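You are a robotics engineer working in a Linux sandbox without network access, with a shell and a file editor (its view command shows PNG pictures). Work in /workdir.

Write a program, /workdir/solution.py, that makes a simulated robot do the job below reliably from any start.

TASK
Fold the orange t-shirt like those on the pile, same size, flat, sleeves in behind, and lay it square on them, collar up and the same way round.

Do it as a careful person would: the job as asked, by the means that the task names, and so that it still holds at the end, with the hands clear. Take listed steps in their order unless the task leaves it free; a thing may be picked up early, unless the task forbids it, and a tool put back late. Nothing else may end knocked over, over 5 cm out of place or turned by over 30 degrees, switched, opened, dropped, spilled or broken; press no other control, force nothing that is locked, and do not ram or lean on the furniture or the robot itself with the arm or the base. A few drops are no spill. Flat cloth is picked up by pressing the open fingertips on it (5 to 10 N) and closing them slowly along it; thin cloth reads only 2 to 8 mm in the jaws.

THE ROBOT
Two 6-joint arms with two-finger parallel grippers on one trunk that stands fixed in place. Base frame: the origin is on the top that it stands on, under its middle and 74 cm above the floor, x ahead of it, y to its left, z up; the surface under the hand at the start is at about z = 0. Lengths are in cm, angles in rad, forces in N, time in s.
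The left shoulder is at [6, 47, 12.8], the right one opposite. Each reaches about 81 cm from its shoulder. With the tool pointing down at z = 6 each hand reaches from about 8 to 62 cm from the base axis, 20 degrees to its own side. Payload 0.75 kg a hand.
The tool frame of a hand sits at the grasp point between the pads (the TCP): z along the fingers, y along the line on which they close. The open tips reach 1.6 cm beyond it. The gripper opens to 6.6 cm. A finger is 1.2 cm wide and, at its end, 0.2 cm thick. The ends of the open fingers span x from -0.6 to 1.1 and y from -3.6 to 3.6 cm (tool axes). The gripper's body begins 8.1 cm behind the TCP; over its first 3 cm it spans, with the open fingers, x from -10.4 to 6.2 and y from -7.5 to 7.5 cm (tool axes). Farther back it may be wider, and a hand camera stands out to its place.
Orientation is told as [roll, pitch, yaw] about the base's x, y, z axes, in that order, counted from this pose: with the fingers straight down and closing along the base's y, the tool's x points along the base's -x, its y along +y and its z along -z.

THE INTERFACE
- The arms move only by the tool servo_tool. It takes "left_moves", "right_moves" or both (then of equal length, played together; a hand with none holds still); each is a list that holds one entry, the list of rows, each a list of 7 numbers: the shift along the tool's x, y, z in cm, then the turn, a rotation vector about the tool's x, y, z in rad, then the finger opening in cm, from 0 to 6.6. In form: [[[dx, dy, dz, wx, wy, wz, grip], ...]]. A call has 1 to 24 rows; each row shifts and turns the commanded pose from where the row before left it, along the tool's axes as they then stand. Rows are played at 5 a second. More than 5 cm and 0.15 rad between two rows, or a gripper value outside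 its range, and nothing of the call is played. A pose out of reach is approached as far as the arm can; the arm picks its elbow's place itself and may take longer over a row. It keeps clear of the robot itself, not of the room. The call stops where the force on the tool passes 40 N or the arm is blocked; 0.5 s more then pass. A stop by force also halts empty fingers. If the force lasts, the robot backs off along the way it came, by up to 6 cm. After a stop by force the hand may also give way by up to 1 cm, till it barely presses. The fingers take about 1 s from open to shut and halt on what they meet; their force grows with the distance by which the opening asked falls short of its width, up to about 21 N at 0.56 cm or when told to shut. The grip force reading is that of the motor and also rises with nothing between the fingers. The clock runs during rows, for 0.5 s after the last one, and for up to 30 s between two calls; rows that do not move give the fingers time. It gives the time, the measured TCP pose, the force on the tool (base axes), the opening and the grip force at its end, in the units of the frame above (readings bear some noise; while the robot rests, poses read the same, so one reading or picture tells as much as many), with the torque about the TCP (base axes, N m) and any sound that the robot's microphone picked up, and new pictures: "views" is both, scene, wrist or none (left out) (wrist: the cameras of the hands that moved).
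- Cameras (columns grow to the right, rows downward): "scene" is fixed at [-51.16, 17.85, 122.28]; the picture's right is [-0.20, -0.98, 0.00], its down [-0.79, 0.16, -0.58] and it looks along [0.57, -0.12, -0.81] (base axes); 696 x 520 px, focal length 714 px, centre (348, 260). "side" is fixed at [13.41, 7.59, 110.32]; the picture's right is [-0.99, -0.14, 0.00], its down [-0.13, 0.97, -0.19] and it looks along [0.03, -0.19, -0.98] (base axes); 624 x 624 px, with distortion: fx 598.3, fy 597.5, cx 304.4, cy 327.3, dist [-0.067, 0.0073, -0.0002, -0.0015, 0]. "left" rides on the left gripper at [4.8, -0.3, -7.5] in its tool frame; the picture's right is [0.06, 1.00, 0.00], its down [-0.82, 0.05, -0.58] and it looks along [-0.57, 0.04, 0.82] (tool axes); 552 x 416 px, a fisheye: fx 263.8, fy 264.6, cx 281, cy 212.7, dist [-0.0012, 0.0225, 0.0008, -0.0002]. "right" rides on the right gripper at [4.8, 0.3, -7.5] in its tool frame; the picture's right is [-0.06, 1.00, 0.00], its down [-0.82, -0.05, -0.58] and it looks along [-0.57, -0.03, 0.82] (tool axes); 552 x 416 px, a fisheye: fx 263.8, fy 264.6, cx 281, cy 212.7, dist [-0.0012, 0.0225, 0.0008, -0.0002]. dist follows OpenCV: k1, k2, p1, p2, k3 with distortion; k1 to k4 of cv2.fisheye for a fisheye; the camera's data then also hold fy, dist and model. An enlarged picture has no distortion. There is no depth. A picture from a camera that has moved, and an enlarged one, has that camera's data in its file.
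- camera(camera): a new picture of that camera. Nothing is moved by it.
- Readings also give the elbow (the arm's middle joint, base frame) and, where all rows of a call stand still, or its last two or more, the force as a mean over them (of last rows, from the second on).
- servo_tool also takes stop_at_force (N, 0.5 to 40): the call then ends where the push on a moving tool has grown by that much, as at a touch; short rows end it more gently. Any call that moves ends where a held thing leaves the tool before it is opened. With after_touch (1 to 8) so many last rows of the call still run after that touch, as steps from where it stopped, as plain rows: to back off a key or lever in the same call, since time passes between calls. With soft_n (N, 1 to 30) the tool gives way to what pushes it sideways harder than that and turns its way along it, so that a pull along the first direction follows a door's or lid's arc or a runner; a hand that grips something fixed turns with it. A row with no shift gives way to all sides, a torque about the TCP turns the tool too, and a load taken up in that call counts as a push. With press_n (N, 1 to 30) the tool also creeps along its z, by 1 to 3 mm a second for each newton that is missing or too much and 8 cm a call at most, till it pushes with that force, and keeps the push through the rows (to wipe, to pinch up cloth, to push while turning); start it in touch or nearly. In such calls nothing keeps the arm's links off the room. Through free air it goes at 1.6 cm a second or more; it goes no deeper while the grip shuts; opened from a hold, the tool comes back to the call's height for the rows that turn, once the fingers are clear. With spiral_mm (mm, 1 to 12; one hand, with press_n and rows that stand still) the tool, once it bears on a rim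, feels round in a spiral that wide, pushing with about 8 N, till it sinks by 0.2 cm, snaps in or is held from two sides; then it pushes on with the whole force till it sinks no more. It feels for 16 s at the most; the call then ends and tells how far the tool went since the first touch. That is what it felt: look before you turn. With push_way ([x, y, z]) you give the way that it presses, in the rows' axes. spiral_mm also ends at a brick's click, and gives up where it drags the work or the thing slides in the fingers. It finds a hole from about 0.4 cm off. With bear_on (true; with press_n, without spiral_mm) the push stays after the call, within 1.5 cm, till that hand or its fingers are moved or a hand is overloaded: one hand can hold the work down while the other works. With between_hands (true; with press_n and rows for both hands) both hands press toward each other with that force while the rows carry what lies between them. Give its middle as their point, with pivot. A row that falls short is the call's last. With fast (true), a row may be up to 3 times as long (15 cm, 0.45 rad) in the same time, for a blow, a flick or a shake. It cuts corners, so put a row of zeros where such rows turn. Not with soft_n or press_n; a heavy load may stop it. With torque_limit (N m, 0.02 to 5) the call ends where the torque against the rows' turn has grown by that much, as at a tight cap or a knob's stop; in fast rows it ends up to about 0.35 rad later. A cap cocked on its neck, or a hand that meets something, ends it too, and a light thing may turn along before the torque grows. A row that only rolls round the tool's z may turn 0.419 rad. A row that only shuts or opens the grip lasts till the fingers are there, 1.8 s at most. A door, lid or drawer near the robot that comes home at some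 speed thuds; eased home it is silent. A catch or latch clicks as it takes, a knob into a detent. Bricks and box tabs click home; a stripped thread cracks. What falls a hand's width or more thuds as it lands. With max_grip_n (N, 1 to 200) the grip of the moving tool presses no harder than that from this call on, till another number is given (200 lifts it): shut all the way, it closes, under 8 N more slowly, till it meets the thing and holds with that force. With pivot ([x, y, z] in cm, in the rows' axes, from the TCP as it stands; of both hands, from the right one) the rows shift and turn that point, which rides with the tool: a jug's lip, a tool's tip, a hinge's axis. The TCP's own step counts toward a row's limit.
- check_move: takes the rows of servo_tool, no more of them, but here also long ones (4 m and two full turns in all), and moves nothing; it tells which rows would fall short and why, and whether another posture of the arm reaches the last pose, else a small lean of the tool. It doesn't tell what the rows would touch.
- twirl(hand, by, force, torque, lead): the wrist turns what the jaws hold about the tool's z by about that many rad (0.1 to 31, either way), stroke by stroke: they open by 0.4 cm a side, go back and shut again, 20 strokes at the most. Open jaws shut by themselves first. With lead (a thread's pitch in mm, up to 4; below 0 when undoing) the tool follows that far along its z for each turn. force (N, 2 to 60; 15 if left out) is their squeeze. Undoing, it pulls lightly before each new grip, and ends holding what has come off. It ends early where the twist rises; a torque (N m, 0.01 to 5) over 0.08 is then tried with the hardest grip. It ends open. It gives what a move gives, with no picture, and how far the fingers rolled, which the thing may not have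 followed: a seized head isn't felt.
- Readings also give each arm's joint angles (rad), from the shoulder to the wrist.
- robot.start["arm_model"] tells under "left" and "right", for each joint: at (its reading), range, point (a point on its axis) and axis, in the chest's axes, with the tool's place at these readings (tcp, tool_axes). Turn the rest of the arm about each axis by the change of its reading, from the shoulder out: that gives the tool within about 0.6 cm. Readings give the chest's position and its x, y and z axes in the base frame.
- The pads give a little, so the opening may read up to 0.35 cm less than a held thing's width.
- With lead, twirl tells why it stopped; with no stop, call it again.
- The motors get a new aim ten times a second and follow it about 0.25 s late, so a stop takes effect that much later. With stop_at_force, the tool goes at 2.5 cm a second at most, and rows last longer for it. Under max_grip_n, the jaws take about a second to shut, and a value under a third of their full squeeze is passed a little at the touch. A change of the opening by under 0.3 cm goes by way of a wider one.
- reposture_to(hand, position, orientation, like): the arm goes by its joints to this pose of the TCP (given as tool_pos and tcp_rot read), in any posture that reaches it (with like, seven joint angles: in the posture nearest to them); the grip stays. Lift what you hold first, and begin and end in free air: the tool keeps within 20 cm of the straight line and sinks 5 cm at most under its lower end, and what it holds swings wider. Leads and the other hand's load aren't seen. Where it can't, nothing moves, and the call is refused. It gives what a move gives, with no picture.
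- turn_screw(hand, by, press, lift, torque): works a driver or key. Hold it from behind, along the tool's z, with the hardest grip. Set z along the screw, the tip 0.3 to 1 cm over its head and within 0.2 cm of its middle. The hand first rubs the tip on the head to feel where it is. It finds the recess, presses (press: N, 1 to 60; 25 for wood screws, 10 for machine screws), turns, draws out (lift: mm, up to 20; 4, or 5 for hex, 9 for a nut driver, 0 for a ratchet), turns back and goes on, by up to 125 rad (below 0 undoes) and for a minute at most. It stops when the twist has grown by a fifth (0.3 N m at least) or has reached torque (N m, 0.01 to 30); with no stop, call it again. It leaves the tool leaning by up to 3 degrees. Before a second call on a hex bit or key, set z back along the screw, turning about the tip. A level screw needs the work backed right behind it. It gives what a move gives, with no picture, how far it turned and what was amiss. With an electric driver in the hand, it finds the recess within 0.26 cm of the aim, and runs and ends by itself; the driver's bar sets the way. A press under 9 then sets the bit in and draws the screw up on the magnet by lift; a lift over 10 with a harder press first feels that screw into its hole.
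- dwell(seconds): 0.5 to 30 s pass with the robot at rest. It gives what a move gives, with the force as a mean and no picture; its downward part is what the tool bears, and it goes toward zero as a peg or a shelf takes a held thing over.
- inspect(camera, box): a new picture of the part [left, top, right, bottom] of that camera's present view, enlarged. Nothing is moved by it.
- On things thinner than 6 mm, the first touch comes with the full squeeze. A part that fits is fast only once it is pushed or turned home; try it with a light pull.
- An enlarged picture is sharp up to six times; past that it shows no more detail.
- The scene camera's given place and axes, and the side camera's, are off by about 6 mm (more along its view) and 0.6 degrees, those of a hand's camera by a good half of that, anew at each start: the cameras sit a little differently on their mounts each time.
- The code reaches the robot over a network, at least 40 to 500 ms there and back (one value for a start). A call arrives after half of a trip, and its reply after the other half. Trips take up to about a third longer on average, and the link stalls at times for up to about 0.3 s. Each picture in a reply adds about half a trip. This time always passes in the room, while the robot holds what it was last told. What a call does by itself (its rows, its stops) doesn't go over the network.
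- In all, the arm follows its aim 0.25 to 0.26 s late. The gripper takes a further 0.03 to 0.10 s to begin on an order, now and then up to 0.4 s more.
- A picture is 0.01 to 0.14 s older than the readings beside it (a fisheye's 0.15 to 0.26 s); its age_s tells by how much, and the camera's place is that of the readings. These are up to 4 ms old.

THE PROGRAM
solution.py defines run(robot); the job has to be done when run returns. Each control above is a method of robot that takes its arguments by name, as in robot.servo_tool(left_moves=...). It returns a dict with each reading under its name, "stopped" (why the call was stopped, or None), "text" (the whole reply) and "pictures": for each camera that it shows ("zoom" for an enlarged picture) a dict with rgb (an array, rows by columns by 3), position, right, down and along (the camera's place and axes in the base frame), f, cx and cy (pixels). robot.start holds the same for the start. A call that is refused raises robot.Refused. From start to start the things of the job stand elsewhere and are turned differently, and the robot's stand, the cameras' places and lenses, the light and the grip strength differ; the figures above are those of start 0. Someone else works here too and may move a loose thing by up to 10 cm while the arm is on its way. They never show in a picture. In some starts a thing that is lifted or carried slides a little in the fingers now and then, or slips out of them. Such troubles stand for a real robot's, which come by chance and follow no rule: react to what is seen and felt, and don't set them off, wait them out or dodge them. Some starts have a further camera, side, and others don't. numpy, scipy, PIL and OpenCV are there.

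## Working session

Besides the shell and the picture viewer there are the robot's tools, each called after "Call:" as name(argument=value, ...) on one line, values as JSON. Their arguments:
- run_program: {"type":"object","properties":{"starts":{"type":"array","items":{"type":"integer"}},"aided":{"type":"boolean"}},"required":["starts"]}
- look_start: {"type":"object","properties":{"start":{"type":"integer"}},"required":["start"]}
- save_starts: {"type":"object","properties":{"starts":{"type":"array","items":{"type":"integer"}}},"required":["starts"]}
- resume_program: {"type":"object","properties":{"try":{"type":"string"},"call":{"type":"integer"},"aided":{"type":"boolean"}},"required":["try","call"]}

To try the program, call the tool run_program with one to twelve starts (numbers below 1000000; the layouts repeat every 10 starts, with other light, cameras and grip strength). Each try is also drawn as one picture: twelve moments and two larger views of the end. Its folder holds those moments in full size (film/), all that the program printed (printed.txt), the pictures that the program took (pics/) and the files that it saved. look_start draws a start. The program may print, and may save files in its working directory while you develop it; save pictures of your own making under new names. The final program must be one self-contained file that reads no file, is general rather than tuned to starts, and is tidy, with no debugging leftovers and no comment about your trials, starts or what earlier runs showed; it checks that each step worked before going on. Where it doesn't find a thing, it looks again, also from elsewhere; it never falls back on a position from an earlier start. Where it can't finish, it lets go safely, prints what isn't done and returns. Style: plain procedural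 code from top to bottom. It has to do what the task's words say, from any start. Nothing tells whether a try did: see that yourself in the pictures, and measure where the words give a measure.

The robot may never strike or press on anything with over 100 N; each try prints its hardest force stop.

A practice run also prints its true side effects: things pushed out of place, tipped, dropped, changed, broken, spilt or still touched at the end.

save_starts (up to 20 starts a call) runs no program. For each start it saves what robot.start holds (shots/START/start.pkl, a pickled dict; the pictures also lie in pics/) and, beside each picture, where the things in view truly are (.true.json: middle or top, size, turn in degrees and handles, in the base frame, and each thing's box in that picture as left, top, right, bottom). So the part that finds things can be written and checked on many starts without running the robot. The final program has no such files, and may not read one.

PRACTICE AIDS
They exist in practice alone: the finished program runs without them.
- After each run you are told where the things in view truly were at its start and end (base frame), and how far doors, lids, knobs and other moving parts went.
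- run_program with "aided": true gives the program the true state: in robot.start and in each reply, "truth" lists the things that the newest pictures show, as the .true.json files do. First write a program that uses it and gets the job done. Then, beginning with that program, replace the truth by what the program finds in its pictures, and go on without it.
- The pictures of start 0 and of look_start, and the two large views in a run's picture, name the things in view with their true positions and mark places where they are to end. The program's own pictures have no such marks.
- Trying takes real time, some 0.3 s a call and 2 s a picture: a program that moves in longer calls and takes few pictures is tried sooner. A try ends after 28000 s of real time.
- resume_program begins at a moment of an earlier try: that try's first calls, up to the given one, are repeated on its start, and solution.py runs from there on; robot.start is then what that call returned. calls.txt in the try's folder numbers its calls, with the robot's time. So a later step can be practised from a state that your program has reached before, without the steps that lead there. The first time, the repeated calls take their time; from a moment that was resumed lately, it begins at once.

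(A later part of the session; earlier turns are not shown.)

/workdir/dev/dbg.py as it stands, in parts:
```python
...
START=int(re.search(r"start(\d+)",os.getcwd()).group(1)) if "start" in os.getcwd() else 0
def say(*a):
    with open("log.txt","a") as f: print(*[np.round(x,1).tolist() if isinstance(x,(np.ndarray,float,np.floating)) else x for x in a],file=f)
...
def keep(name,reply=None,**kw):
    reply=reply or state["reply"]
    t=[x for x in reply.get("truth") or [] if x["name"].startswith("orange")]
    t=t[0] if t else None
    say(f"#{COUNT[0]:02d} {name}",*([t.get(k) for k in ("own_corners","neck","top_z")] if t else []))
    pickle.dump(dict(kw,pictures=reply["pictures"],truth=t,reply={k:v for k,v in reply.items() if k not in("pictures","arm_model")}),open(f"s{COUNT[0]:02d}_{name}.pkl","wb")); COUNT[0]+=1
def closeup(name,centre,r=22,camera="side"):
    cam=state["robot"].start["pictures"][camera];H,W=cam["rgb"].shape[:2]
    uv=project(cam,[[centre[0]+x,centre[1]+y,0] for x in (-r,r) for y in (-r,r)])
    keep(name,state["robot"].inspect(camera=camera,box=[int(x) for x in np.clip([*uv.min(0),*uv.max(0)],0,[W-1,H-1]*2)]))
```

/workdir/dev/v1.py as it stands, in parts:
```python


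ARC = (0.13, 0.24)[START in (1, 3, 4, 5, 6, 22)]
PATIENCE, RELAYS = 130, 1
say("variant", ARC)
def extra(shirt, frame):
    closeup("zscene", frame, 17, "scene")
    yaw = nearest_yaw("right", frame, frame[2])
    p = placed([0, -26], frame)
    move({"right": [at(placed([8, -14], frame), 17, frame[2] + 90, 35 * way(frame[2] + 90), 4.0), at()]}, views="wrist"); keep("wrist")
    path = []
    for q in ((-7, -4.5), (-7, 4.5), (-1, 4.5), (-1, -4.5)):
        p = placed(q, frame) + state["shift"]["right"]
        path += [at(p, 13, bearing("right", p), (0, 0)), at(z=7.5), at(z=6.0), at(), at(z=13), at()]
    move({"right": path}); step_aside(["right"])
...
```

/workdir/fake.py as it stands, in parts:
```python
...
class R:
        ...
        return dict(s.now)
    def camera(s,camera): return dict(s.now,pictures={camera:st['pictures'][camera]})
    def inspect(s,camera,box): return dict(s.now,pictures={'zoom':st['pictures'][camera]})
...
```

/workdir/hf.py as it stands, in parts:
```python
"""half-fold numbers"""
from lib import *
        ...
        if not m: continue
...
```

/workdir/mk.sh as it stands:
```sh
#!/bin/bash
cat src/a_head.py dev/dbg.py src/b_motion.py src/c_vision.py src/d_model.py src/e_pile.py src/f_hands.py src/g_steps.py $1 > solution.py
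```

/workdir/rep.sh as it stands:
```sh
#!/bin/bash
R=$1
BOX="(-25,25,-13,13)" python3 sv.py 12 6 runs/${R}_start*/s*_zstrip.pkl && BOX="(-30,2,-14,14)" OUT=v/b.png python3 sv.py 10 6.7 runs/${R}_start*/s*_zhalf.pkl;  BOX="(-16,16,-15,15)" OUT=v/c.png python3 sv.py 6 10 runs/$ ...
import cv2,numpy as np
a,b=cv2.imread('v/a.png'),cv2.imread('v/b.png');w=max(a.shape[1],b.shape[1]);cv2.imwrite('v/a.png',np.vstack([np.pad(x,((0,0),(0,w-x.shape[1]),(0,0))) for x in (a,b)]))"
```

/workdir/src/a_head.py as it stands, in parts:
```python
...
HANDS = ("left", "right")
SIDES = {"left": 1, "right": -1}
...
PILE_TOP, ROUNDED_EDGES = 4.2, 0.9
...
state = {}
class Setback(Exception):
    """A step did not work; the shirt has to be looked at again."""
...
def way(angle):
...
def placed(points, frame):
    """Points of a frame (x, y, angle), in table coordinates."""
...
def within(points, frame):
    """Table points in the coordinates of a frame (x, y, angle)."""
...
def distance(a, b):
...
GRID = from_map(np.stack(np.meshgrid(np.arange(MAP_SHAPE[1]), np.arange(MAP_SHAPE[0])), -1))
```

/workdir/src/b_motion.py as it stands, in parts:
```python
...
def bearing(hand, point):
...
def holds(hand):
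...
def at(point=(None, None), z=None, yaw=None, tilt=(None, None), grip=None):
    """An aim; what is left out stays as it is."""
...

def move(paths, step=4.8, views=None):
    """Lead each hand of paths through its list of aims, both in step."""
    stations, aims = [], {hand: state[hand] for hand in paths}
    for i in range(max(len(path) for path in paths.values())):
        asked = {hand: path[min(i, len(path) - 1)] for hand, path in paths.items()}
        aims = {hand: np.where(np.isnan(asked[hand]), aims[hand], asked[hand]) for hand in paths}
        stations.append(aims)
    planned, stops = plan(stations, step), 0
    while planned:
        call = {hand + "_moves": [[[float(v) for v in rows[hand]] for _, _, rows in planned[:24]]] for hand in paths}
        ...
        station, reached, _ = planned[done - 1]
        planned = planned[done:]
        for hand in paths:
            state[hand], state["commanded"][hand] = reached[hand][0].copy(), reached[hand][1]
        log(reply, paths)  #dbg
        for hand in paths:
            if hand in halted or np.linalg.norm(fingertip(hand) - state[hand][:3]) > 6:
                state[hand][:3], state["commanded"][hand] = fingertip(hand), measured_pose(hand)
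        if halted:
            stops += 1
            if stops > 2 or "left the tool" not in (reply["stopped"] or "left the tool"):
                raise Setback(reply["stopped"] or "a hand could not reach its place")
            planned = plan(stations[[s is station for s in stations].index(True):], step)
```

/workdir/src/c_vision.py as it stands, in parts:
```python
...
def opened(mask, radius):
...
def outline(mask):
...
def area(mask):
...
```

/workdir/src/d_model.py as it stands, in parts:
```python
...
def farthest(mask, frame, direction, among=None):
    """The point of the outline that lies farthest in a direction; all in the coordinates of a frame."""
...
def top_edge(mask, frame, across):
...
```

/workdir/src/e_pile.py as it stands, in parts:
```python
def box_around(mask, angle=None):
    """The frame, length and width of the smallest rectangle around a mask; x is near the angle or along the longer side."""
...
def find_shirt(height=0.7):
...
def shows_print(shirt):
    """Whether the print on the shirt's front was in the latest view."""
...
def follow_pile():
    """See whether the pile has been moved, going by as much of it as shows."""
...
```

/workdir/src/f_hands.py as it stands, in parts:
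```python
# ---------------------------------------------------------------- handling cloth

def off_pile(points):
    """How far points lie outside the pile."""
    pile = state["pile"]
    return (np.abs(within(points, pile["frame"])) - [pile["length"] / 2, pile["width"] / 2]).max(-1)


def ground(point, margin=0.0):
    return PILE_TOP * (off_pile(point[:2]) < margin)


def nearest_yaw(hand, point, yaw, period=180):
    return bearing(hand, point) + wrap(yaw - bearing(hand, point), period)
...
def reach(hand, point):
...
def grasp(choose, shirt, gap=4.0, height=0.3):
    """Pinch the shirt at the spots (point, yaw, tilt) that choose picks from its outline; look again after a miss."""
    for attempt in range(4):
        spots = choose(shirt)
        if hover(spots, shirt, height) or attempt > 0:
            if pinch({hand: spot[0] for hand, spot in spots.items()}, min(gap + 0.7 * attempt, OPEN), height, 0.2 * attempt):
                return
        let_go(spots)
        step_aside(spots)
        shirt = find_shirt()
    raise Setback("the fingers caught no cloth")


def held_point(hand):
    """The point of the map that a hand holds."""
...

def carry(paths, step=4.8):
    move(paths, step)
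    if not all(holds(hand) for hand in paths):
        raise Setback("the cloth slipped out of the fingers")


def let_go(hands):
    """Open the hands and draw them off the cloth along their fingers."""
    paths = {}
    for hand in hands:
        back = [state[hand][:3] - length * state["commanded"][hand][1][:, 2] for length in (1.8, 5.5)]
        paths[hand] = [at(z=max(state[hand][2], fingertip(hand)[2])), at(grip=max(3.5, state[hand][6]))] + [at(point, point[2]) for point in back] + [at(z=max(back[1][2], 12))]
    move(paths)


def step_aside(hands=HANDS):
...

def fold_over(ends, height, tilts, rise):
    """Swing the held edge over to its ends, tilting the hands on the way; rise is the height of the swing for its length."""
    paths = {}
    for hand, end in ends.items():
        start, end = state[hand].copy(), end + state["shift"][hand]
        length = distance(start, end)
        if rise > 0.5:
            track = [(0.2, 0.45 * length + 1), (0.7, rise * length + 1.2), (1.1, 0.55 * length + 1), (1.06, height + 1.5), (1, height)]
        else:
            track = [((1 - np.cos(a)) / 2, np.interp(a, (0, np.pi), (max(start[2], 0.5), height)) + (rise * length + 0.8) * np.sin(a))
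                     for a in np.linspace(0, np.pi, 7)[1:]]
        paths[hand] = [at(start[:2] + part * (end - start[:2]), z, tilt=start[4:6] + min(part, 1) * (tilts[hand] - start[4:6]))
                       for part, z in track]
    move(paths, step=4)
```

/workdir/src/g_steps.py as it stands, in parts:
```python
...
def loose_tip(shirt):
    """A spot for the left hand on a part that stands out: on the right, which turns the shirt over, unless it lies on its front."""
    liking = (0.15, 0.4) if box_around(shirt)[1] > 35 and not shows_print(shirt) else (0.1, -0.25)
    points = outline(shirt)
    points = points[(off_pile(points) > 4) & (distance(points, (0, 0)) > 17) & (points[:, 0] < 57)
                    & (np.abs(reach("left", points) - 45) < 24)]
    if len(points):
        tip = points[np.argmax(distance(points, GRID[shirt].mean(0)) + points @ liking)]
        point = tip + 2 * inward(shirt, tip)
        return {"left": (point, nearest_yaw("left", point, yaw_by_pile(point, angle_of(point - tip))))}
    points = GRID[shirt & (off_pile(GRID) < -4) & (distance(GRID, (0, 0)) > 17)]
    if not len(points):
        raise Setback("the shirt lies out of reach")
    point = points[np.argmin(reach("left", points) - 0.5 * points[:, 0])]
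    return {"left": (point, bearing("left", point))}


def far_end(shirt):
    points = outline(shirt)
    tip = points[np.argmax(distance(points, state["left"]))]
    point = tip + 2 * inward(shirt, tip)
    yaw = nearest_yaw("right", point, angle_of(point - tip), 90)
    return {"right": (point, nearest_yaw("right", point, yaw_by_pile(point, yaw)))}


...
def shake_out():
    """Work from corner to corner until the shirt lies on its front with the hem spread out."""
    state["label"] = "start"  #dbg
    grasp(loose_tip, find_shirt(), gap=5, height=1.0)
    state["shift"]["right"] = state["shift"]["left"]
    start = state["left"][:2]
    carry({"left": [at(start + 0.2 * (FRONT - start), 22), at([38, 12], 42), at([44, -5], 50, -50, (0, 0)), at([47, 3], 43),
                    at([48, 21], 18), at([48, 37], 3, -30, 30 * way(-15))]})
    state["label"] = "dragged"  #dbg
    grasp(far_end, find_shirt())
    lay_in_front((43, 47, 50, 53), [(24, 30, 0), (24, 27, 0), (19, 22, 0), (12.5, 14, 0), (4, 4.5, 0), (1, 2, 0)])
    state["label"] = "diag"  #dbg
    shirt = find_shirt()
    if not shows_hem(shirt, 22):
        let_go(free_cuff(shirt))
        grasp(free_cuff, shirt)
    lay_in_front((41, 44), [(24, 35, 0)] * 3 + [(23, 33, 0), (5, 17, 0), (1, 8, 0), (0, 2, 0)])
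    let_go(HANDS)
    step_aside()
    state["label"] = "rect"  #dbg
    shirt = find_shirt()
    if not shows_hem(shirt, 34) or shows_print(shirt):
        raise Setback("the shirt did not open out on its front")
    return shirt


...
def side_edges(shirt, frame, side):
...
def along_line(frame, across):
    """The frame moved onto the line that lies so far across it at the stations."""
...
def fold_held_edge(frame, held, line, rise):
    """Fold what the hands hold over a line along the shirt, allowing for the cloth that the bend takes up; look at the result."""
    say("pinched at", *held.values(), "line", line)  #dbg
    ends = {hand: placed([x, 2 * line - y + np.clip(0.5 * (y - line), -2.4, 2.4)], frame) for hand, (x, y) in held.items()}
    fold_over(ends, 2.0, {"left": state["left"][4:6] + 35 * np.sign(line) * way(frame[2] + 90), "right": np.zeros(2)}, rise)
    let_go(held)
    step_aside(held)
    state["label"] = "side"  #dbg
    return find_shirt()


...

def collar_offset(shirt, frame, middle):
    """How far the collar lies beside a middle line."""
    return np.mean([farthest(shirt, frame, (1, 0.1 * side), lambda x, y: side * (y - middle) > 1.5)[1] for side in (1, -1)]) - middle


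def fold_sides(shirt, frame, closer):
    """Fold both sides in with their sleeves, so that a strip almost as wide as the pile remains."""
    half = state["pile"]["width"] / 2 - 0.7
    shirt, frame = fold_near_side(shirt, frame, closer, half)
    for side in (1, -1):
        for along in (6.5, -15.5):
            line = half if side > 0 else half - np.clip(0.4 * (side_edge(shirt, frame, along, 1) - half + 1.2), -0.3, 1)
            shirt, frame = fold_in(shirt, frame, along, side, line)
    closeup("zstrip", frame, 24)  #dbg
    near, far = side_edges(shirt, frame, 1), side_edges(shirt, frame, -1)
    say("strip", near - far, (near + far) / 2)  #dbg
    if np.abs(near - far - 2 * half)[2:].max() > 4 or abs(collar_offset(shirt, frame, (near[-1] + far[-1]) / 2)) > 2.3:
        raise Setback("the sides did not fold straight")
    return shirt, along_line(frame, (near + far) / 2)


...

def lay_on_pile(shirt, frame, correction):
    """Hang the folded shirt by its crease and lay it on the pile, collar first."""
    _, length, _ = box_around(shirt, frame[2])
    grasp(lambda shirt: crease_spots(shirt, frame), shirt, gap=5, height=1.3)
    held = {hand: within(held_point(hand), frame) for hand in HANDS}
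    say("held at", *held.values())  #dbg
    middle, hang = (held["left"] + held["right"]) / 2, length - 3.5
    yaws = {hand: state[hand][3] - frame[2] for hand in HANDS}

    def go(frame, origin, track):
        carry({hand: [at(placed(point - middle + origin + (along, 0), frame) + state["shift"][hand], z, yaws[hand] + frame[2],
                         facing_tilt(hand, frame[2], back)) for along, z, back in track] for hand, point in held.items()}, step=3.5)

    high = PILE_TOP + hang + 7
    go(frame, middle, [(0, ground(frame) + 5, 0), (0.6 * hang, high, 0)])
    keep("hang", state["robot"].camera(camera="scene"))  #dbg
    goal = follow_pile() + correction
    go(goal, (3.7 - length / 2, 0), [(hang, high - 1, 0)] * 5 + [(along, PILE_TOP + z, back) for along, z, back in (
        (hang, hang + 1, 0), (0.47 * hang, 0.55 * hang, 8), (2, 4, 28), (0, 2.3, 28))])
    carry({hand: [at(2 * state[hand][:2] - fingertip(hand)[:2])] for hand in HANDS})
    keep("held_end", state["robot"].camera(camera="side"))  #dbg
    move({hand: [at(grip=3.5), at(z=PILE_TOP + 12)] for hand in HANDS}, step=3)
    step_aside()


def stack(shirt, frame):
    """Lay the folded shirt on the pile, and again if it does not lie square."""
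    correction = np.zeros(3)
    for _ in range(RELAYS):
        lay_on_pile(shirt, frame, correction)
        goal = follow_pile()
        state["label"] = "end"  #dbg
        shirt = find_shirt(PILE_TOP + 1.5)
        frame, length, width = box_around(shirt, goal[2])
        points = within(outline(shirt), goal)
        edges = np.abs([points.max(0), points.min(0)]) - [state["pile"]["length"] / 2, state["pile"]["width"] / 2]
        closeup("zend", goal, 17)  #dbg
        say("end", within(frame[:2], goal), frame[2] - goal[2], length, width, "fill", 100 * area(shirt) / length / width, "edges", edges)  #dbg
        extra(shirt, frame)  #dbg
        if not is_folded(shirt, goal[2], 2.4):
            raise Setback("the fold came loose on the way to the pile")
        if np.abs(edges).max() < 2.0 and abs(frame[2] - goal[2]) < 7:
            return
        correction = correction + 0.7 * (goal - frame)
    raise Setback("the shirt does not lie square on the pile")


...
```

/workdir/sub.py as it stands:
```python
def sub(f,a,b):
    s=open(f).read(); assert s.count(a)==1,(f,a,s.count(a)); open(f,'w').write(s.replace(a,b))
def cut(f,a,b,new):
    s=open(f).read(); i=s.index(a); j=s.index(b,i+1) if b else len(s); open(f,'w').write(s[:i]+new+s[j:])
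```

View /workdir/v/a.png

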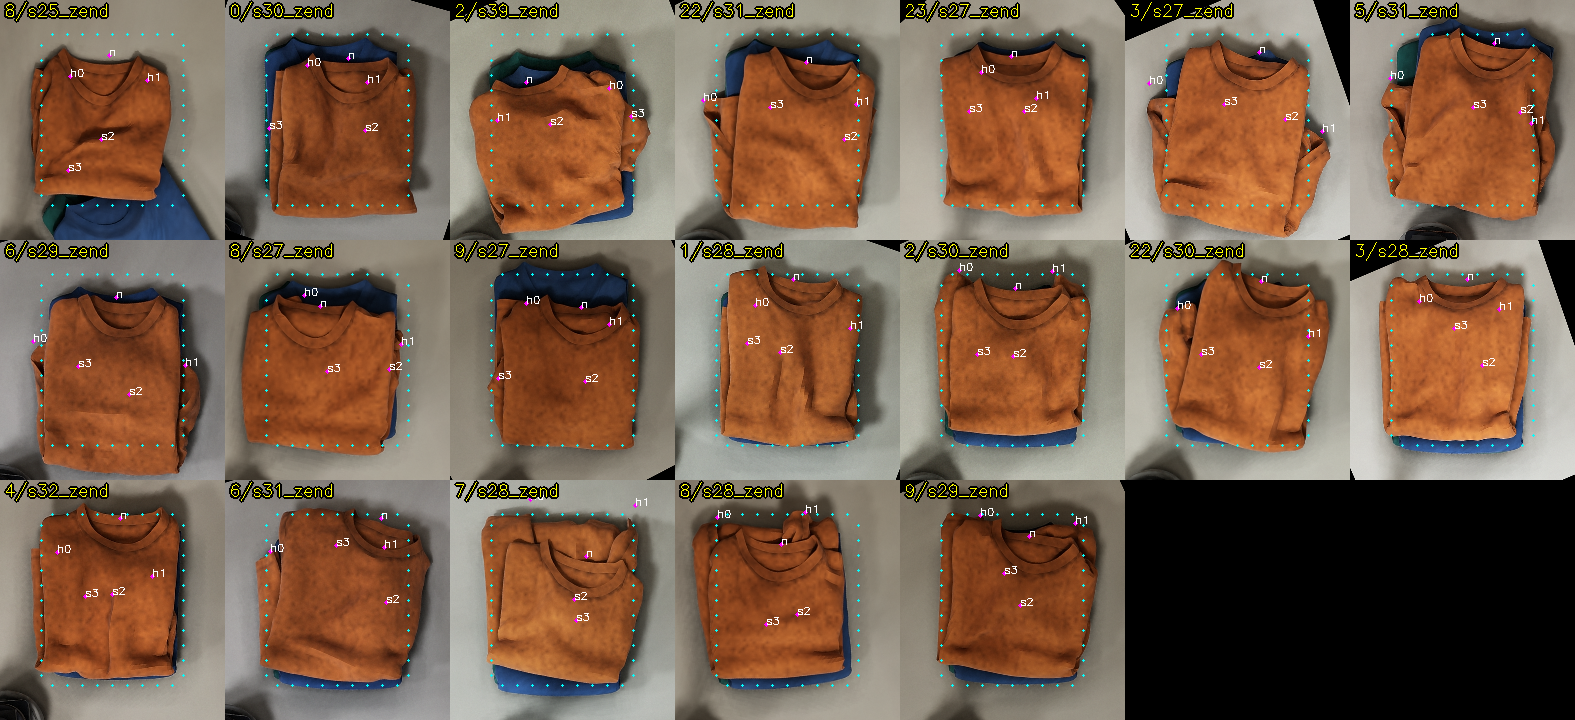

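```bash
cd /workdir && cp -r src old/src_015 && python3 - <<'E'
import pickle,glob
print([d for d in glob.glob('shots/*/start.pkl') if 'side' not in pickle.load(open(d,'rb'))['pictures']], len(glob.glob('shots/*/start.pkl')))
from sub import *
sub('src/b_motion.py','''def move(paths, step=4.8, views=None):
    """Lead each hand of paths through its list of aims, both in step."""''','''def move(paths, step=4.8, views=None, carrying=False):
    """Lead each hand of paths through its list of aims, both in step; when carrying, stop where a hand loses the cloth."""''')
sub('src/b_motion.py','''        if halted:
            stops += 1''','''        if carrying and not all(holds(hand) for hand in paths):
            raise Setback("the cloth slipped out of the fingers")
        if halted:
            stops += 1''')
cut('src/f_hands.py','def carry','def let_go','''def carry(paths, step=4.8):
    move(paths, step, carrying=True)


''')
sub('src/f_hands.py','''0.2 * attempt):
                return
''','''0.2 * attempt):
                return shirt
''')
sub('src/f_hands.py','''look again after a miss."""''','''look again after a miss. Gives the latest map."""''')
sub('src/f_hands.py','''def fold_over(ends, height, tilts, rise):
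    """Swing the held edge over to its ends, tilting the hands on the way; rise is the height of the swing for its length."""''','''def swing(ends, height, tilts, rise):
    """Paths that swing the held edge over to its ends, tilting the hands on the way; rise is their height for their length."""''')
sub('src/f_hands.py','''    move(paths, step=4)
''','''    return paths

''')
G='src/g_steps.py'
sub(G,'''    fold_over(ends, 2.0, {"left": state["left"][4:6] + 35 * np.sign(line) * way(frame[2] + 90), "right": np.zeros(2)}, rise)
''','''    tilts = {"left": state["left"][4:6] + 35 * np.sign(line) * way(frame[2] + 90), "right": np.zeros(2)}
    move(swing(ends, 2.0, tilts, rise), step=4)
''')
cut(G,'''    points = GRID[shirt & (off_pile(GRID) < -4)''','def far_end','''    pile = state["pile"]
    points = GRID[opened(shirt, 1.5) & (off_pile(GRID) < -2.5)]
    if not len(points):
        raise Setback("the shirt lies out of reach")
    shoulder = placed([pile["length"] / 2, pile["width"] / 2 - 4.5], pile["frame"])
    return {"left": (points[np.argmin(distance(points, shoulder))], pile["frame"][2])}


''')
cut(G,'def collar_offset','def fold_sides','''def middle_line(shirt, frame):
    return along_line(frame, (side_edges(shirt, frame, 1) + side_edges(shirt, frame, -1)) / 2)


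def collar_middle(shirt, frame):
    """How far across a frame the collar lies, going by its two ends, which stand out from the shoulders."""
    return np.mean([farthest(shirt, frame, (1, 0.1 * side), lambda x, y: side * y > 1.5)[1] for side in (1, -1)])


''')
cut(G,'''    near, far = side_edges(shirt, frame, 1), side_edges''','# ------------------------------------------------------------','''    frame = middle_line(shirt, frame)
    widths = side_edges(shirt, frame, 1) - side_edges(shirt, frame, -1)
    say("strip", widths, collar_middle(shirt, frame))  #dbg
    if np.abs(widths - 2 * half)[2:].max() > 4 or abs(collar_middle(shirt, frame)) > 2.3:
        raise Setback("the sides did not fold straight")
    return shirt, frame


def shoulders(shirt, frame):
    """Spots at the two ends of the collar."""
    frame = middle_line(shirt, frame)
    across = {hand: collar_middle(shirt, frame) - SH[0] * side for hand, side in SIDES.items()}
    left, right = (placed([top_edge(shirt, frame, across[hand]) - SH[1], across[hand]], frame) for hand in HANDS)
    yaw = frame[2] - 90 if reach("left", left) > 21 else bearing("left", left) + 135
    return {"left": (left, yaw, -6 * way(yaw)), "right": (right, bearing("right", right), 34 * way(bearing("right", right)))}


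def fold_in_half(shirt, frame):
    """Bring the shoulders down over the hem, which turns the collar up."""
    for _ in range(3):
        shirt = grasp(lambda shirt: shoulders(shirt, frame), shirt, gap=SH[2], height=0.4)
        frame = middle_line(shirt, frame)
        crease = farthest(shirt, frame, (1, 0))[0] - state["pile"]["length"] - 1.5
        held = {hand: within(held_point(hand), frame) for hand in HANDS}
        say("pinched at", *held.values(), "crease", crease)  #dbg
        ends = {hand: placed([2 * crease - x - 0.5 * SIDES[hand], y], frame) for hand, (x, y) in held.items()}
        paths = swing(ends, 2.2, {"left": np.zeros(2), "right": 38 * way(80)}, ARC)
        back = {hand: [at(state[hand], 1.5)] for hand in HANDS}
        move({hand: path[:1] for hand, path in paths.items()}, step=3)
        if all(holds(hand) for hand in HANDS):
            break
        move(back)
        let_go(HANDS)
        step_aside()
        shirt = find_shirt()
    else:
        raise Setback("the shoulders slipped out of the fingers")
    move({hand: path[1:] for hand, path in paths.items()}, step=4)
    keep("over", state["robot"].camera(camera="side"))  #dbg
    let_go(HANDS)
    step_aside()
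    state["label"] = "half"  #dbg
    shirt = find_shirt(1.5)
    frame, length, width = box_around(shirt, frame[2] - 180)
    along, across = within((ends["left"] + ends["right"]) / 2, frame)
    say("half", frame, length, width, "fill", 100 * area(shirt) / length / width, "collar", along - length / 2, across)  #dbg
    closeup("zhalf", frame, 17)  #dbg
    if not is_folded(shirt, frame[2], 3.6) or along < length / 2 - 2.5 or abs(across) > 3:
        raise Setback("the shirt did not fold in half neatly")
    return shirt, frame


def is_folded(shirt, angle, tolerance):
    """Whether the shirt is square and of the pile's size, with nothing sticking out at its sides."""
    frame, length, width = box_around(shirt, angle)
    sides = np.quantile(within(GRID[shirt], frame)[:, 1], (0.1, 0.9))
    sticking_out = width / 2 - np.abs(sides).min() - np.ptp(sides) / 8
    return (max(abs(length - state["pile"]["length"]), abs(width - state["pile"]["width"])) < tolerance
            and sticking_out < tolerance - 1 and area(shirt) > 0.82 * length * width and not shows_print(shirt))


''')
sub(G,'def lay_on_pile(shirt, frame, correction):','def lay_on_pile(shirt, frame):')
sub(G,'''    goal = follow_pile() + correction
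    go(goal, (3.7 - length / 2, 0)''','''    go(follow_pile(), (3.1 - length / 2, 0)''')
sub(G,'''step=3)
    step_aside()


def stack''','''step=3)


def stack''')
cut(G,'def stack','def run','''def pat_down():
    """Pat out the bulges that the fingers have left along the crease."""
    path = []
    for spot in ((-7, -4.5), (-7, 4.5), (-1, 4.5), (-1, -4.5)):
        point = placed(spot, state["pile"]["frame"]) + state["shift"]["right"]
        path += [at(point, PILE_TOP + z, bearing("right", point), (0, 0), 4) for z in (9, 3.3, 1.8, 1.8, 9, 9)]
    move({"right": path})


def check_stack():
    """See that the shirt lies folded on the pile, edge over edge."""
    goal, pile = follow_pile(), state["pile"]
    state["label"] = "end"  #dbg
    shirt = find_shirt(PILE_TOP + 1.5)
    points = within(outline(shirt), goal)
    edges = np.abs([points.max(0), points.min(0)]) - [pile["length"] / 2, pile["width"] / 2]
    closeup("zend", goal, 17); frame, length, width = box_around(shirt, goal[2])  #dbg
    say("end", within(frame[:2], goal), frame[2] - goal[2], length, width, "fill", 100 * area(shirt) / length / width, "edges", edges)  #dbg
    if not is_folded(shirt, goal[2], 2.5):
        raise Setback("the fold came loose on the way to the pile")
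    if np.abs(edges).max() > 2.5:
        raise Setback("the shirt does not lie square on the pile")


''')
sub(G,'''            stack(shirt, frame)
''','''            lay_on_pile(shirt, frame)
            step_aside()
            pat_down()
            step_aside(["right"])
            check_stack()
''')
open('dev/v1.py','w').write('''

SH = ((5.7, 1.1, 4.0), (6.4, 2.0, 5.8))[START % 2]
ARC, PATIENCE = 0.29, 300
say("variant", SH)
''')
E
./mk.sh dev/v1.py; for n in 0 2 5 8; do python3 fake.py $n; grep "CLOSE\|FAR\|SETBACK\|^half\|^end" /tmp/f/x_start$n/log.txt | cut -c1-200; done
```

```text
[] 40
The orange shirt lies folded on the pile.
ok 174.4 s cpu 3.504129978
half [43.8, 12.2, -26.1] 23.8 18.1 fill 99.7 collar -0.3 0.1
CLOSE 0.5 LOW 7.6 POST 5.2 150.8 [10.3, -7.1, 7.8] [17.1, -19.6, 7.5]
end [-0.0, 0.0] -0.0 22.2 18.8 fill 100.7 edges [[-0.2, -0.1], [-0.2, -0.2]]
The orange shirt lies folded on the pile.
ok 177.4 s cpu 3.489934205
CLOSE 1.3 LOW 9.5 POST 8.6 124.2 [18.3, 29.5, 6.5] [11.7, 19.1, 6.2]
half [43.3, 5.6, -34.0] 23.7 18.2 fill 99.6 collar 0.1 0.0
end [0.0, -0.0] -0.0 22.3 18.9 fill 99.6 edges [[-0.2, -0.0], [-0.3, 0.0]]
The orange shirt lies folded on the pile.
ok 183.6 s cpu 3.150807993
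half [45.7, 12.7, -22.0] 23.8 18.2 fill 99.5 collar -0.8 -0.0
end [-0.0, -0.0] -0.1 22.1 18.8 fill 100.0 edges [[-0.3, 0.0], [-0.3, 0.1]]
The orange shirt lies folded on the pile.
ok 182.4 s cpu 3.214608194
CLOSE 1.2 LOW 9.5 POST 8.6 124.6 [19.2, 28.7, 6.5] [12.0, 18.6, 6.2]
CLOSE 1.4 LOW 5.6 POST 10.4 133.0 [55.4, 0.6, 3.5] [47.4, -9.4, 3.5]
half [42.7, 3.2, -37.9] 23.6 18.2 fill 99.6 collar -0.1 -0.3
end [-0.0, 0.0] 0.0 22.1 18.7 fill 100.0 edges [[-0.3, -0.0], [-0.2, -0.1]]
```

Call:
run_program(starts=[100,101,102,103,104,105,106,107,108,109,112,113], aided=true)

```text
start 100: the program ran to its end; ended at 442 s after 176 calls; force stops 0; side effects: none; picture: runs/016_start100/film.png
truly, at the start (base frame, cm): orange t-shirt middle [11.1, 21.4, 2.6], its own corners (two of the hem, then the upper outer ends) [[12.9, 20.7, 0.1], [9.5, 26.5, 0.1], [7.3, 30.1, 0.5], [17.8, 14.1, 0.1]], the middle of its top edge [11.1, 32.9, 0.1], 24% lying open; wool dryer ball middle [51.4, -43.0, 3.3], turned -94.0 degrees; shirt basket middle [25.4, 72.0, 3.8], turned 0.0 degrees; wool dryer ball middle [50.4, 73.0, 3.3], turned -93.0 degrees
truly, at the end (base frame, cm): orange t-shirt middle [33.7, 9.3, 1.5], its own corners (two of the hem, then the upper outer ends) [[44.9, 26.2, 0.3], [44.1, -5.7, 0.2], [34.1, -14.1, 2.3], [32.4, 31.2, 0.3]], the middle of its top edge [35.4, 6.0, 0.6], 46% lying open; shirt basket middle [25.4, 72.0, 3.8], turned 0.0 degrees; wool dryer ball middle [51.4, -43.0, 3.3], turned -94.0 degrees; wool dryer ball middle [50.4, 73.0, 3.3], turned -93.0 degrees; folded blue t-shirt middle [19.4, -9.1, 3.1], turned -64.0 degrees; folded teal t-shirt middle [21.7, -8.6, 1.0], turned -66.0 degrees
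Not done: the orange shirt does not lie neatly folded on the pile, because the fingers caught no cloth.

start 101: the program ran to its end; ended at 358 s after 144 calls; force stops 0; side effects: none; picture: runs/016_start101/film.png
truly, at the start (base frame, cm): orange t-shirt middle [11.1, 21.4, 2.6], its own corners (two of the hem, then the upper outer ends) [[12.9, 20.7, 0.1], [9.5, 26.5, 0.1], [7.3, 30.1, 0.5], [17.8, 14.1, 0.1]], the middle of its top edge [11.1, 32.9, 0.1], 24% lying open; wool dryer ball middle [51.4, -43.0, 3.3], turned -94.0 degrees; shirt basket middle [25.4, 72.0, 3.8], turned 0.0 degrees; folded blue t-shirt middle [22.7, -12.1, 3.1], turned -59.0 degrees; wool dryer ball middle [50.4, 73.0, 3.3], turned -93.0 degrees; folded teal t-shirt middle [23.3, -11.6, 1.0], turned -62.0 degrees
truly, at the end (base frame, cm): orange t-shirt middle [30.4, 6.3, 3.0], its own corners (two of the hem, then the upper outer ends) [[35.8, 2.1, 0.2], [37.2, -7.2, 1.7], [34.0, -12.7, 3.5], [31.0, 29.1, 2.1]], the middle of its top edge [31.4, 9.0, 0.2], 26% lying open; shirt basket middle [25.4, 72.0, 3.8], turned 0.0 degrees; wool dryer ball middle [51.4, -43.0, 3.3], turned -94.0 degrees; folded blue t-shirt middle [21.5, -12.3, 3.1], turned -58.0 degrees; folded teal t-shirt middle [23.1, -11.6, 1.0], turned -62.0 degrees; wool dryer ball middle [50.4, 73.0, 3.3], turned -93.0 degrees
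Not done: the orange shirt does not lie neatly folded on the pile, because the shirt did not open out on its front.

start 102: the program ran to its end; ended at 392 s after 162 calls; force stops 0; side effects: none; picture: runs/016_start102/film.png
truly, at the start (base frame, cm): orange t-shirt middle [11.1, 21.4, 2.6], its own corners (two of the hem, then the upper outer ends) [[12.9, 20.7, 0.1], [9.5, 26.5, 0.1], [7.3, 30.1, 0.5], [17.8, 14.1, 0.1]], the middle of its top edge [11.1, 32.9, 0.1], 24% lying open; wool dryer ball middle [51.4, -43.0, 3.3], turned -94.0 degrees; shirt basket middle [25.4, 72.0, 3.8], turned 0.0 degrees; wool dryer ball middle [50.4, 73.0, 3.3], turned -93.0 degrees; folded blue t-shirt middle [18.6, -14.0, 3.1], turned -95.0 degrees; folded teal t-shirt middle [19.6, -14.2, 1.0], turned -98.0 degrees
truly, at the end (base frame, cm): orange t-shirt middle [36.1, 16.3, 0.7], its own corners (two of the hem, then the upper outer ends) [[46.4, 20.2, 0.5], [40.9, -9.1, 0.6], [12.8, 12.0, 0.6], [39.6, 28.2, 0.1]], the middle of its top edge [26.6, 32.5, 1.4], 70% lying open; shirt basket middle [25.4, 72.0, 3.8], turned 0.0 degrees; wool dryer ball middle [51.4, -43.0, 3.3], turned -94.0 degrees; folded blue t-shirt middle [18.6, -14.0, 3.1], turned -95.0 degrees; folded teal t-shirt middle [19.6, -14.2, 1.0], turned -98.0 degrees; wool dryer ball middle [50.4, 73.0, 3.3], turned -93.0 degrees
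Not done: the orange shirt does not lie neatly folded on the pile, because the shirt did not lie flat on its front.

start 103: the program ran to its end; ended at 338 s after 140 calls; force stops 0; side effects: none; picture: runs/016_start103/film.png
truly, at the start (base frame, cm): orange t-shirt middle [11.1, 21.4, 2.6], its own corners (two of the hem, then the upper outer ends) [[12.9, 20.7, 0.1], [9.5, 26.5, 0.1], [7.3, 30.1, 0.5], [17.8, 14.1, 0.1]], the middle of its top edge [11.1, 32.9, 0.1], 24% lying open; wool dryer ball middle [51.4, -43.0, 3.3], turned -94.0 degrees; folded blue t-shirt middle [20.0, -15.9, 3.1], turned -109.0 degrees; folded teal t-shirt middle [20.9, -15.7, 1.0], turned -111.0 degrees; shirt basket middle [25.4, 72.0, 3.8], turned 0.0 degrees
truly, at the end (base frame, cm): orange t-shirt middle [37.5, 9.0, 0.9], its own corners (two of the hem, then the upper outer ends) [[48.8, -7.9, 0.3], [35.6, -13.3, 2.2], [45.9, 10.4, 0.1], [49.3, 24.1, 0.1]], the middle of its top edge [31.9, 28.4, 0.2], 52% lying open; shirt basket middle [25.4, 72.0, 3.8], turned 0.0 degrees; wool dryer ball middle [51.4, -43.0, 3.3], turned -94.0 degrees; folded blue t-shirt middle [20.0, -15.9, 3.1], turned -109.0 degrees; folded teal t-shirt middle [20.9, -15.7, 1.0], turned -111.0 degrees; wool dryer ball middle [50.4, 73.0, 3.3], turned -93.0 degrees
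Not done: the orange shirt does not lie neatly folded on the pile, because the shirt lies out of reach.

start 104: the program ran to its end; ended at 439 s after 185 calls; force stops 0; side effects: none; picture: runs/016_start104/film.png
truly, at the start (base frame, cm): orange t-shirt middle [11.1, 21.4, 2.6], its own corners (two of the hem, then the upper outer ends) [[12.9, 20.7, 0.1], [9.5, 26.5, 0.1], [7.3, 30.1, 0.5], [17.8, 14.1, 0.1]], the middle of its top edge [11.1, 32.9, 0.1], 24% lying open; wool dryer ball middle [51.4, -43.0, 3.3], turned -94.0 degrees; folded blue t-shirt middle [16.3, -16.0, 3.1], turned -95.0 degrees; folded teal t-shirt middle [17.3, -16.2, 1.0], turned -98.0 degrees
truly, at the end (base frame, cm): orange t-shirt middle [45.8, 0.1, 1.5], its own corners (two of the hem, then the upper outer ends) [[52.9, 6.6, 2.3], [44.8, -6.3, 0.9], [43.9, -6.3, 1.4], [51.5, 8.3, 1.9]], the middle of its top edge [56.9, -9.2, 0.2], 32% lying open; shirt basket middle [25.4, 72.0, 3.8], turned 0.0 degrees; wool dryer ball middle [51.4, -43.0, 3.3], turned -94.0 degrees; folded blue t-shirt middle [16.3, -16.0, 3.1], turned -95.0 degrees; folded teal t-shirt middle [17.3, -16.2, 1.0], turned -98.0 degrees; wool dryer ball middle [50.4, 73.0, 3.3], turned -93.0 degrees
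Not done: the orange shirt does not lie neatly folded on the pile, because the shirt did not fold in half neatly.

start 105: the program ran to its end; ended at 336 s after 149 calls; force stops 0; side effects: none; picture: runs/016_start105/film.png
truly, at the start (base frame, cm): orange t-shirt middle [11.1, 21.4, 2.6], its own corners (two of the hem, then the upper outer ends) [[12.9, 20.7, 0.1], [9.5, 26.5, 0.1], [7.3, 30.1, 0.5], [17.8, 14.1, 0.1]], the middle of its top edge [11.1, 32.9, 0.1], 24% lying open; wool dryer ball middle [51.4, -43.0, 3.3], turned -94.0 degrees; shirt basket middle [25.4, 72.0, 3.8], turned 0.0 degrees
truly, at the end (base frame, cm): orange t-shirt middle [32.2, 8.6, 2.0], its own corners (two of the hem, then the upper outer ends) [[30.5, 30.1, 0.4], [31.4, 25.8, 1.0], [38.8, -3.2, 0.1], [37.1, 9.5, 0.1]], the middle of its top edge [35.8, -11.6, 0.2], 29% lying open; shirt basket middle [25.4, 72.0, 3.8], turned 0.0 degrees; wool dryer ball middle [51.4, -43.0, 3.3], turned -94.0 degrees; wool dryer ball middle [50.4, 73.0, 3.3], turned -93.0 degrees; folded blue t-shirt middle [19.4, -3.4, 3.1], turned -77.0 degrees
Not done: the orange shirt does not lie neatly folded on the pile, because the shirt did not open out on its front.

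start 106: the program ran to its end; ended at 320 s after 126 calls; force stops 0; side effects: none; picture: runs/016_start106/film.png
truly, at the start (base frame, cm): orange t-shirt middle [11.1, 21.4, 2.6], its own corners (two of the hem, then the upper outer ends) [[12.9, 20.7, 0.1], [9.5, 26.5, 0.1], [7.3, 30.1, 0.5], [17.8, 14.1, 0.1]], the middle of its top edge [11.1, 32.9, 0.1], 24% lying open; wool dryer ball middle [51.4, -43.0, 3.3], turned -94.0 degrees; folded blue t-shirt middle [19.9, -13.7, 3.1], turned -85.0 degrees; folded teal t-shirt middle [21.2, -12.9, 1.0], turned -88.0 degrees
truly, at the end (base frame, cm): orange t-shirt middle [31.6, 7.5, 2.5], its own corners (two of the hem, then the upper outer ends) [[33.9, -13.3, 4.2], [31.9, -14.3, 3.6], [38.1, 14.8, 0.1], [26.2, 13.6, 0.1]], the middle of its top edge [29.0, 26.4, 1.3], 28% lying open; shirt basket middle [25.4, 72.0, 3.8], turned 0.0 degrees; wool dryer ball middle [51.4, -43.0, 3.3], turned -94.0 degrees; folded blue t-shirt middle [19.9, -13.7, 3.1], turned -85.0 degrees; folded teal t-shirt middle [21.2, -12.9, 1.0], turned -88.0 degrees; wool dryer ball middle [50.4, 73.0, 3.3], turned -93.0 degrees
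Not done: the orange shirt does not lie neatly folded on the pile, because the shirt did not open out on its front.

start 107: the program ran to its end; ended at 336 s after 144 calls; force stops 1, the hardest at 41 N; side effects: none; picture: runs/016_start107/film.png
truly, at the start (base frame, cm): orange t-shirt middle [11.1, 21.4, 2.6], its own corners (two of the hem, then the upper outer ends) [[12.9, 20.7, 0.1], [9.5, 26.5, 0.1], [7.3, 30.1, 0.5], [17.8, 14.1, 0.1]], the middle of its top edge [11.1, 32.9, 0.1], 24% lying open; wool dryer ball middle [51.4, -43.0, 3.3], turned -94.0 degrees
truly, at the end (base frame, cm): orange t-shirt middle [32.2, 5.2, 3.3], its own corners (two of the hem, then the upper outer ends) [[41.7, -8.3, 0.2], [47.0, 19.3, 0.5], [32.4, 24.5, 1.0], [31.8, -12.0, 1.0]], the middle of its top edge [34.6, 0.8, 3.1], 46% lying open; shirt basket middle [25.4, 72.0, 3.8], turned 0.0 degrees; wool dryer ball middle [51.4, -43.0, 3.3], turned -94.0 degrees; wool dryer ball middle [50.4, 73.0, 3.3], turned -93.0 degrees; folded blue t-shirt middle [22.0, -2.4, 3.1], turned -81.0 degrees
Not done: the orange shirt does not lie neatly folded on the pile, because the shirt did not open out on its front.

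start 108: the program ran to its end; ended at 321 s after 123 calls; force stops 0; side effects: none; picture: runs/016_start108/film.png
truly, at the start (base frame, cm): orange t-shirt middle [11.1, 21.4, 2.6], its own corners (two of the hem, then the upper outer ends) [[12.9, 20.7, 0.1], [9.5, 26.5, 0.1], [7.3, 30.1, 0.5], [17.8, 14.1, 0.1]], the middle of its top edge [11.1, 32.9, 0.1], 24% lying open; wool dryer ball middle [51.4, -43.0, 3.3], turned -94.0 degrees; folded blue t-shirt middle [17.0, -17.8, 3.1], turned -109.0 degrees; folded teal t-shirt middle [17.9, -17.6, 1.0], turned -111.0 degrees; shirt basket middle [25.4, 72.0, 3.8], turned 0.0 degrees
truly, at the end (base frame, cm): orange t-shirt middle [32.7, 6.9, 1.3], its own corners (two of the hem, then the upper outer ends) [[32.8, -14.6, 2.1], [41.1, -15.5, 0.2], [46.2, 16.9, 0.8], [24.0, 13.7, 0.6]], the middle of its top edge [27.5, 25.3, 1.4], 48% lying open; shirt basket middle [25.4, 72.0, 3.8], turned 0.0 degrees; wool dryer ball middle [51.4, -43.0, 3.3], turned -94.0 degrees; folded blue t-shirt middle [17.0, -17.8, 3.1], turned -109.0 degrees; folded teal t-shirt middle [17.9, -17.6, 1.0], turned -111.0 degrees; wool dryer ball middle [50.4, 73.0, 3.3], turned -93.0 degrees
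Not done: the orange shirt does not lie neatly folded on the pile, because the shirt did not open out on its front.

start 109: the program ran to its end; ended at 129 s after 67 calls; force stops 1, the hardest at 40 N; side effects: kid tee is still touched; picture: runs/016_start109/film.png
truly, at the start (base frame, cm): orange t-shirt middle [11.1, 21.4, 2.6], its own corners (two of the hem, then the upper outer ends) [[12.9, 20.7, 0.1], [9.5, 26.5, 0.1], [7.3, 30.1, 0.5], [17.8, 14.1, 0.1]], the middle of its top edge [11.1, 32.9, 0.1], 24% lying open; wool dryer ball middle [51.4, -43.0, 3.3], turned -94.0 degrees; shirt basket middle [25.4, 72.0, 3.8], turned 0.0 degrees; folded blue t-shirt middle [20.3, -12.7, 3.1], turned -100.0 degrees; folded teal t-shirt middle [21.3, -12.9, 1.0], turned -103.0 degrees; wool dryer ball middle [50.4, 73.0, 3.3], turned -93.0 degrees
truly, at the end (base frame, cm): orange t-shirt middle [30.4, -32.6, 4.9], its own corners (two of the hem, then the upper outer ends) [[34.2, -41.9, 0.7], [29.6, -35.5, 24.7], [28.2, -37.2, 0.1], [34.8, -34.5, 1.3]], the middle of its top edge [35.5, -22.8, 1.7], 17% lying open; shirt basket middle [25.4, 72.0, 3.8], turned 0.0 degrees; wool dryer ball middle [51.4, -43.0, 3.3], turned -94.0 degrees; folded blue t-shirt middle [20.3, -12.7, 3.1], turned -100.0 degrees; folded teal t-shirt middle [21.3, -12.9, 1.0], turned -103.0 degrees; wool dryer ball middle [50.4, 73.0, 3.3], turned -93.0 degrees
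Not done: the orange shirt does not lie neatly folded on the pile, because the shirt lies out of reach.

start 112: the program ran to its end; ended at 413 s after 179 calls; force stops 0; side effects: none; picture: runs/016_start112/film.png
truly, at the start (base frame, cm): orange t-shirt middle [11.1, 21.4, 2.6], its own corners (two of the hem, then the upper outer ends) [[12.9, 20.7, 0.1], [9.5, 26.5, 0.1], [7.3, 30.1, 0.5], [17.8, 14.1, 0.1]], the middle of its top edge [11.1, 32.9, 0.1], 24% lying open; wool dryer ball middle [51.4, -43.0, 3.3], turned -94.0 degrees; folded blue t-shirt middle [18.6, -14.0, 3.1], turned -95.0 degrees; folded teal t-shirt middle [19.6, -14.2, 1.0], turned -98.0 degrees
truly, at the end (base frame, cm): orange t-shirt middle [42.1, 10.1, 1.5], its own corners (two of the hem, then the upper outer ends) [[50.1, 11.0, 1.5], [44.2, 0.8, 1.5], [40.3, 9.6, 1.0], [41.2, 17.7, 1.9]], the middle of its top edge [54.0, 6.3, 0.2], 29% lying open; shirt basket middle [25.4, 72.0, 3.8], turned 0.0 degrees; wool dryer ball middle [51.4, -43.0, 3.3], turned -94.0 degrees; folded blue t-shirt middle [18.6, -14.0, 3.1], turned -95.0 degrees; folded teal t-shirt middle [19.6, -14.2, 1.0], turned -98.0 degrees; wool dryer ball middle [50.4, 73.0, 3.3], turned -93.0 degrees
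Not done: the orange shirt does not lie neatly folded on the pile, because the shirt did not fold in half neatly.

start 113: the program ran to its end; ended at 345 s after 155 calls; force stops 0; side effects: none; picture: runs/016_start113/film.png
truly, at the start (base frame, cm): orange t-shirt middle [11.1, 21.4, 2.6], its own corners (two of the hem, then the upper outer ends) [[12.9, 20.7, 0.1], [9.5, 26.5, 0.1], [7.3, 30.1, 0.5], [17.8, 14.1, 0.1]], the middle of its top edge [11.1, 32.9, 0.1], 24% lying open; wool dryer ball middle [51.4, -43.0, 3.3], turned -94.0 degrees; folded blue t-shirt middle [20.0, -15.9, 3.1], turned -109.0 degrees; folded teal t-shirt middle [20.9, -15.7, 1.0], turned -111.0 degrees; shirt basket middle [25.4, 72.0, 3.8], turned 0.0 degrees
truly, at the end (base frame, cm): orange t-shirt middle [42.3, 2.8, 1.8], its own corners (two of the hem, then the upper outer ends) [[44.3, -0.5, 0.8], [45.6, -2.6, 1.2], [41.7, 3.3, 1.3], [44.9, 8.5, 2.5]], the middle of its top edge [51.5, -3.7, 1.0], 27% lying open; shirt basket middle [25.4, 72.0, 3.8], turned 0.0 degrees; wool dryer ball middle [51.4, -43.0, 3.3], turned -94.0 degrees; folded blue t-shirt middle [20.0, -15.9, 3.1], turned -109.0 degrees; folded teal t-shirt middle [20.9, -15.7, 1.0], turned -111.0 degrees; wool dryer ball middle [50.4, 73.0, 3.3], turned -93.0 degrees
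Not done: the orange shirt does not lie neatly folded on the pile, because the shirt did not fold in half neatly.
```

```bash
cd /workdir; for d in runs/016_start*; do echo "== $d"; grep "^SETBACK\|^half\|^end" $d/log.txt | sed 's/Traceback.*//' | cut -c1-150; done; python3 hf.py 016; ./rep.sh 016
```

```text
== runs/016_start100
half [45.6, 14.5, -1.9] 21.5 20.0 fill 86.8 collar -1.2 -3.4
SETBACK the shirt did not fold in half neatly 
SETBACK the shirt did not open out on its front 
SETBACK the fingers caught no cloth 
== runs/016_start101
half [46.7, 9.8, -18.4] 23.1 21.4 fill 87.6 collar -5.1 -1.4
SETBACK the shirt did not fold in half neatly 
SETBACK the shirt did not open out on its front 
SETBACK the shirt did not open out on its front 
== runs/016_start102
half [45.0, 8.2, -29.7] 22.5 18.5 fill 83.6 collar -2.9 4.5
SETBACK the shirt did not fold in half neatly 
SETBACK the shirt did not open out on its front 
SETBACK the cloth slipped out of the fingers ^^^^^^^^^^^^^^^^^^^^^^^^^^
SETBACK the shirt did not lie flat on its front 
== runs/016_start103
half [46.2, 2.7, -35.5] 24.5 19.7 fill 82.6 collar -6.6 2.9
SETBACK the shirt did not fold in half neatly 
SETBACK no sleeve came free 
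SETBACK the shirt lies out of reach 
SETBACK the shirt lies out of reach 
== runs/016_start104
SETBACK no sleeve came free 
SETBACK the shirt did not open out on its front 
SETBACK the shirt did not open out on its front 
half [48.2, -0.2, -39.8] 26.6 21.1 fill 82.6 collar -7.5 0.5
SETBACK the shirt did not fold in half neatly 
== runs/016_start105
half [48.7, 12.8, -33.7] 24.6 22.8 fill 76.1 collar -6.7 3.8
SETBACK the shirt did not fold in half neatly 
SETBACK no sleeve came free 
SETBACK no sleeve came free 
SETBACK the shirt did not open out on its front 
== runs/016_start106
SETBACK the sides did not fold straight 
SETBACK the shirt did not open out on its front 
SETBACK the shirt did not open out on its front 
== runs/016_start107
half [49.1, 15.4, -25.5] 24.1 20.7 fill 86.3 collar -4.7 1.4
SETBACK the shirt did not fold in half neatly 
SETBACK stopped in row 3 (left hand): the force on the tool passed its limit at 41 N (the readings are from after the stop); the commanded pose is now
SETBACK the cloth slipped out of the fingers ^^^^^^^^^^^^^^^^^^^^^^^^^^
SETBACK the shirt did not open out on its front 
== runs/016_start108
SETBACK the shoulders slipped out of the fingers 
SETBACK the shirt did not open out on its front 
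== runs/016_start109
SETBACK stopped in row 3 (left hand): the force on the tool passed its limit at 40 N (the readings are from after the stop); the commanded pose is now
SETBACK stopped in row 19 (left hand): the arm was blocked; the commanded pose is now the measured one ^^^^^^^^^^^^^^^^^^^^^^^^^^^^^^^^^^^^^^^^^^^^^^^
SETBACK the shirt lies out of reach 
SETBACK the shirt lies out of reach 
SETBACK the shirt lies out of reach 
SETBACK the shirt lies out of reach 
== runs/016_start112
half [47.1, 5.4, -23.2] 24.8 19.1 fill 80.7 collar -3.8 1.6
SETBACK the shirt did not fold in half neatly 
SETBACK no sleeve came free 
half [44.9, 8.6, -21.0] 24.0 20.2 fill 85.2 collar -3.1 0.8
SETBACK the shirt did not fold in half neatly 
== runs/016_start113
SETBACK the sides did not fold straight 
half [44.0, 3.2, -29.1] 22.7 20.2 fill 83.0 collar -3.0 -0.1
SETBACK the shirt did not fold in half neatly 
100 (5.7, 1.1, 4.0) L,W,fill 21.5 20.0 86.8 hem [7.5 5.3] hem moved [1.6 1.1] neck [10.1 -3. ] top 4.9
101 (6.4, 2.0, 5.8) L,W,fill 23.1 21.4 87.6 hem [5.3 4.2] hem moved [-0.5  1.4] neck [11.  -2.4] top 4.4
102 (5.7, 1.1, 4.0) L,W,fill 22.5 18.5 83.6 hem [6.2 4.5] hem moved [ 1.3 -0.8] neck [9.4 2.3] top 4.8
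103 (6.4, 2.0, 5.8) L,W,fill 24.5 19.7 82.6 hem [2.1 3. ] hem moved [ 0.7 -1.6] neck [10.6  2.2] top 4.7
104 (5.7, 1.1, 4.0) L,W,fill 26.6 21.1 82.6 hem [-0.7  1.3] hem moved [1.5 0.6] neck [12.4 -1.3] top 4.8
105 (6.4, 2.0, 5.8) L,W,fill 24.6 22.8 76.1 hem [0.5 4.7] hem moved [ 0.3 -0.7] neck [ 8.5 -0.6] top 4.9
107 (6.4, 2.0, 5.8) L,W,fill 24.1 20.7 86.3 hem [4.8 5.4] hem moved [-0.2 -2. ] neck [11.5  0.7] top 4.3
112 (5.7, 1.1, 4.0) L,W,fill 24.8 19.1 80.7 hem [ 4.2 -0.3] hem moved [ 1.3 -0.9] neck [ 8.9 -0.7] top 5.4
112 (5.7, 1.1, 4.0) L,W,fill 24.0 20.2 85.2 hem [4.  2.1] hem moved [-0.9 -1.5] neck [9.3 1.1] top 4.0
113 (6.4, 2.0, 5.8) L,W,fill 22.7 20.2 83.0 hem [2.1 4.2] hem moved [-0.2 -1.5] neck [ 9.9 -2.4] top 4.7Traceback (most recent call last):
  File "/workdir/sv.py", line 30, in <module>
    cv2.imwrite(os.environ.get('OUT','v/a.png'),mont([show(f,float(sys.argv[2]),box) for f in fs],int(sys.argv[1]),None,[f[14:-4] for f in fs]))
                                                ~~~~^^^^^^^^^^^^^^^^^^^^^^^^^^^^^^^^^^^^^^^^^^^^^^^^^^^^^^^^^^^^^^^^^^^^^^^^^^^^^^^^^^^^^^^^^^^
  File "/workdir/mont.py", line 4, in mont
    H=max(i.shape[0] for i in ims);W=max(i.shape[1] for i in ims)
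ValueError: max() iterable argument is empty
```

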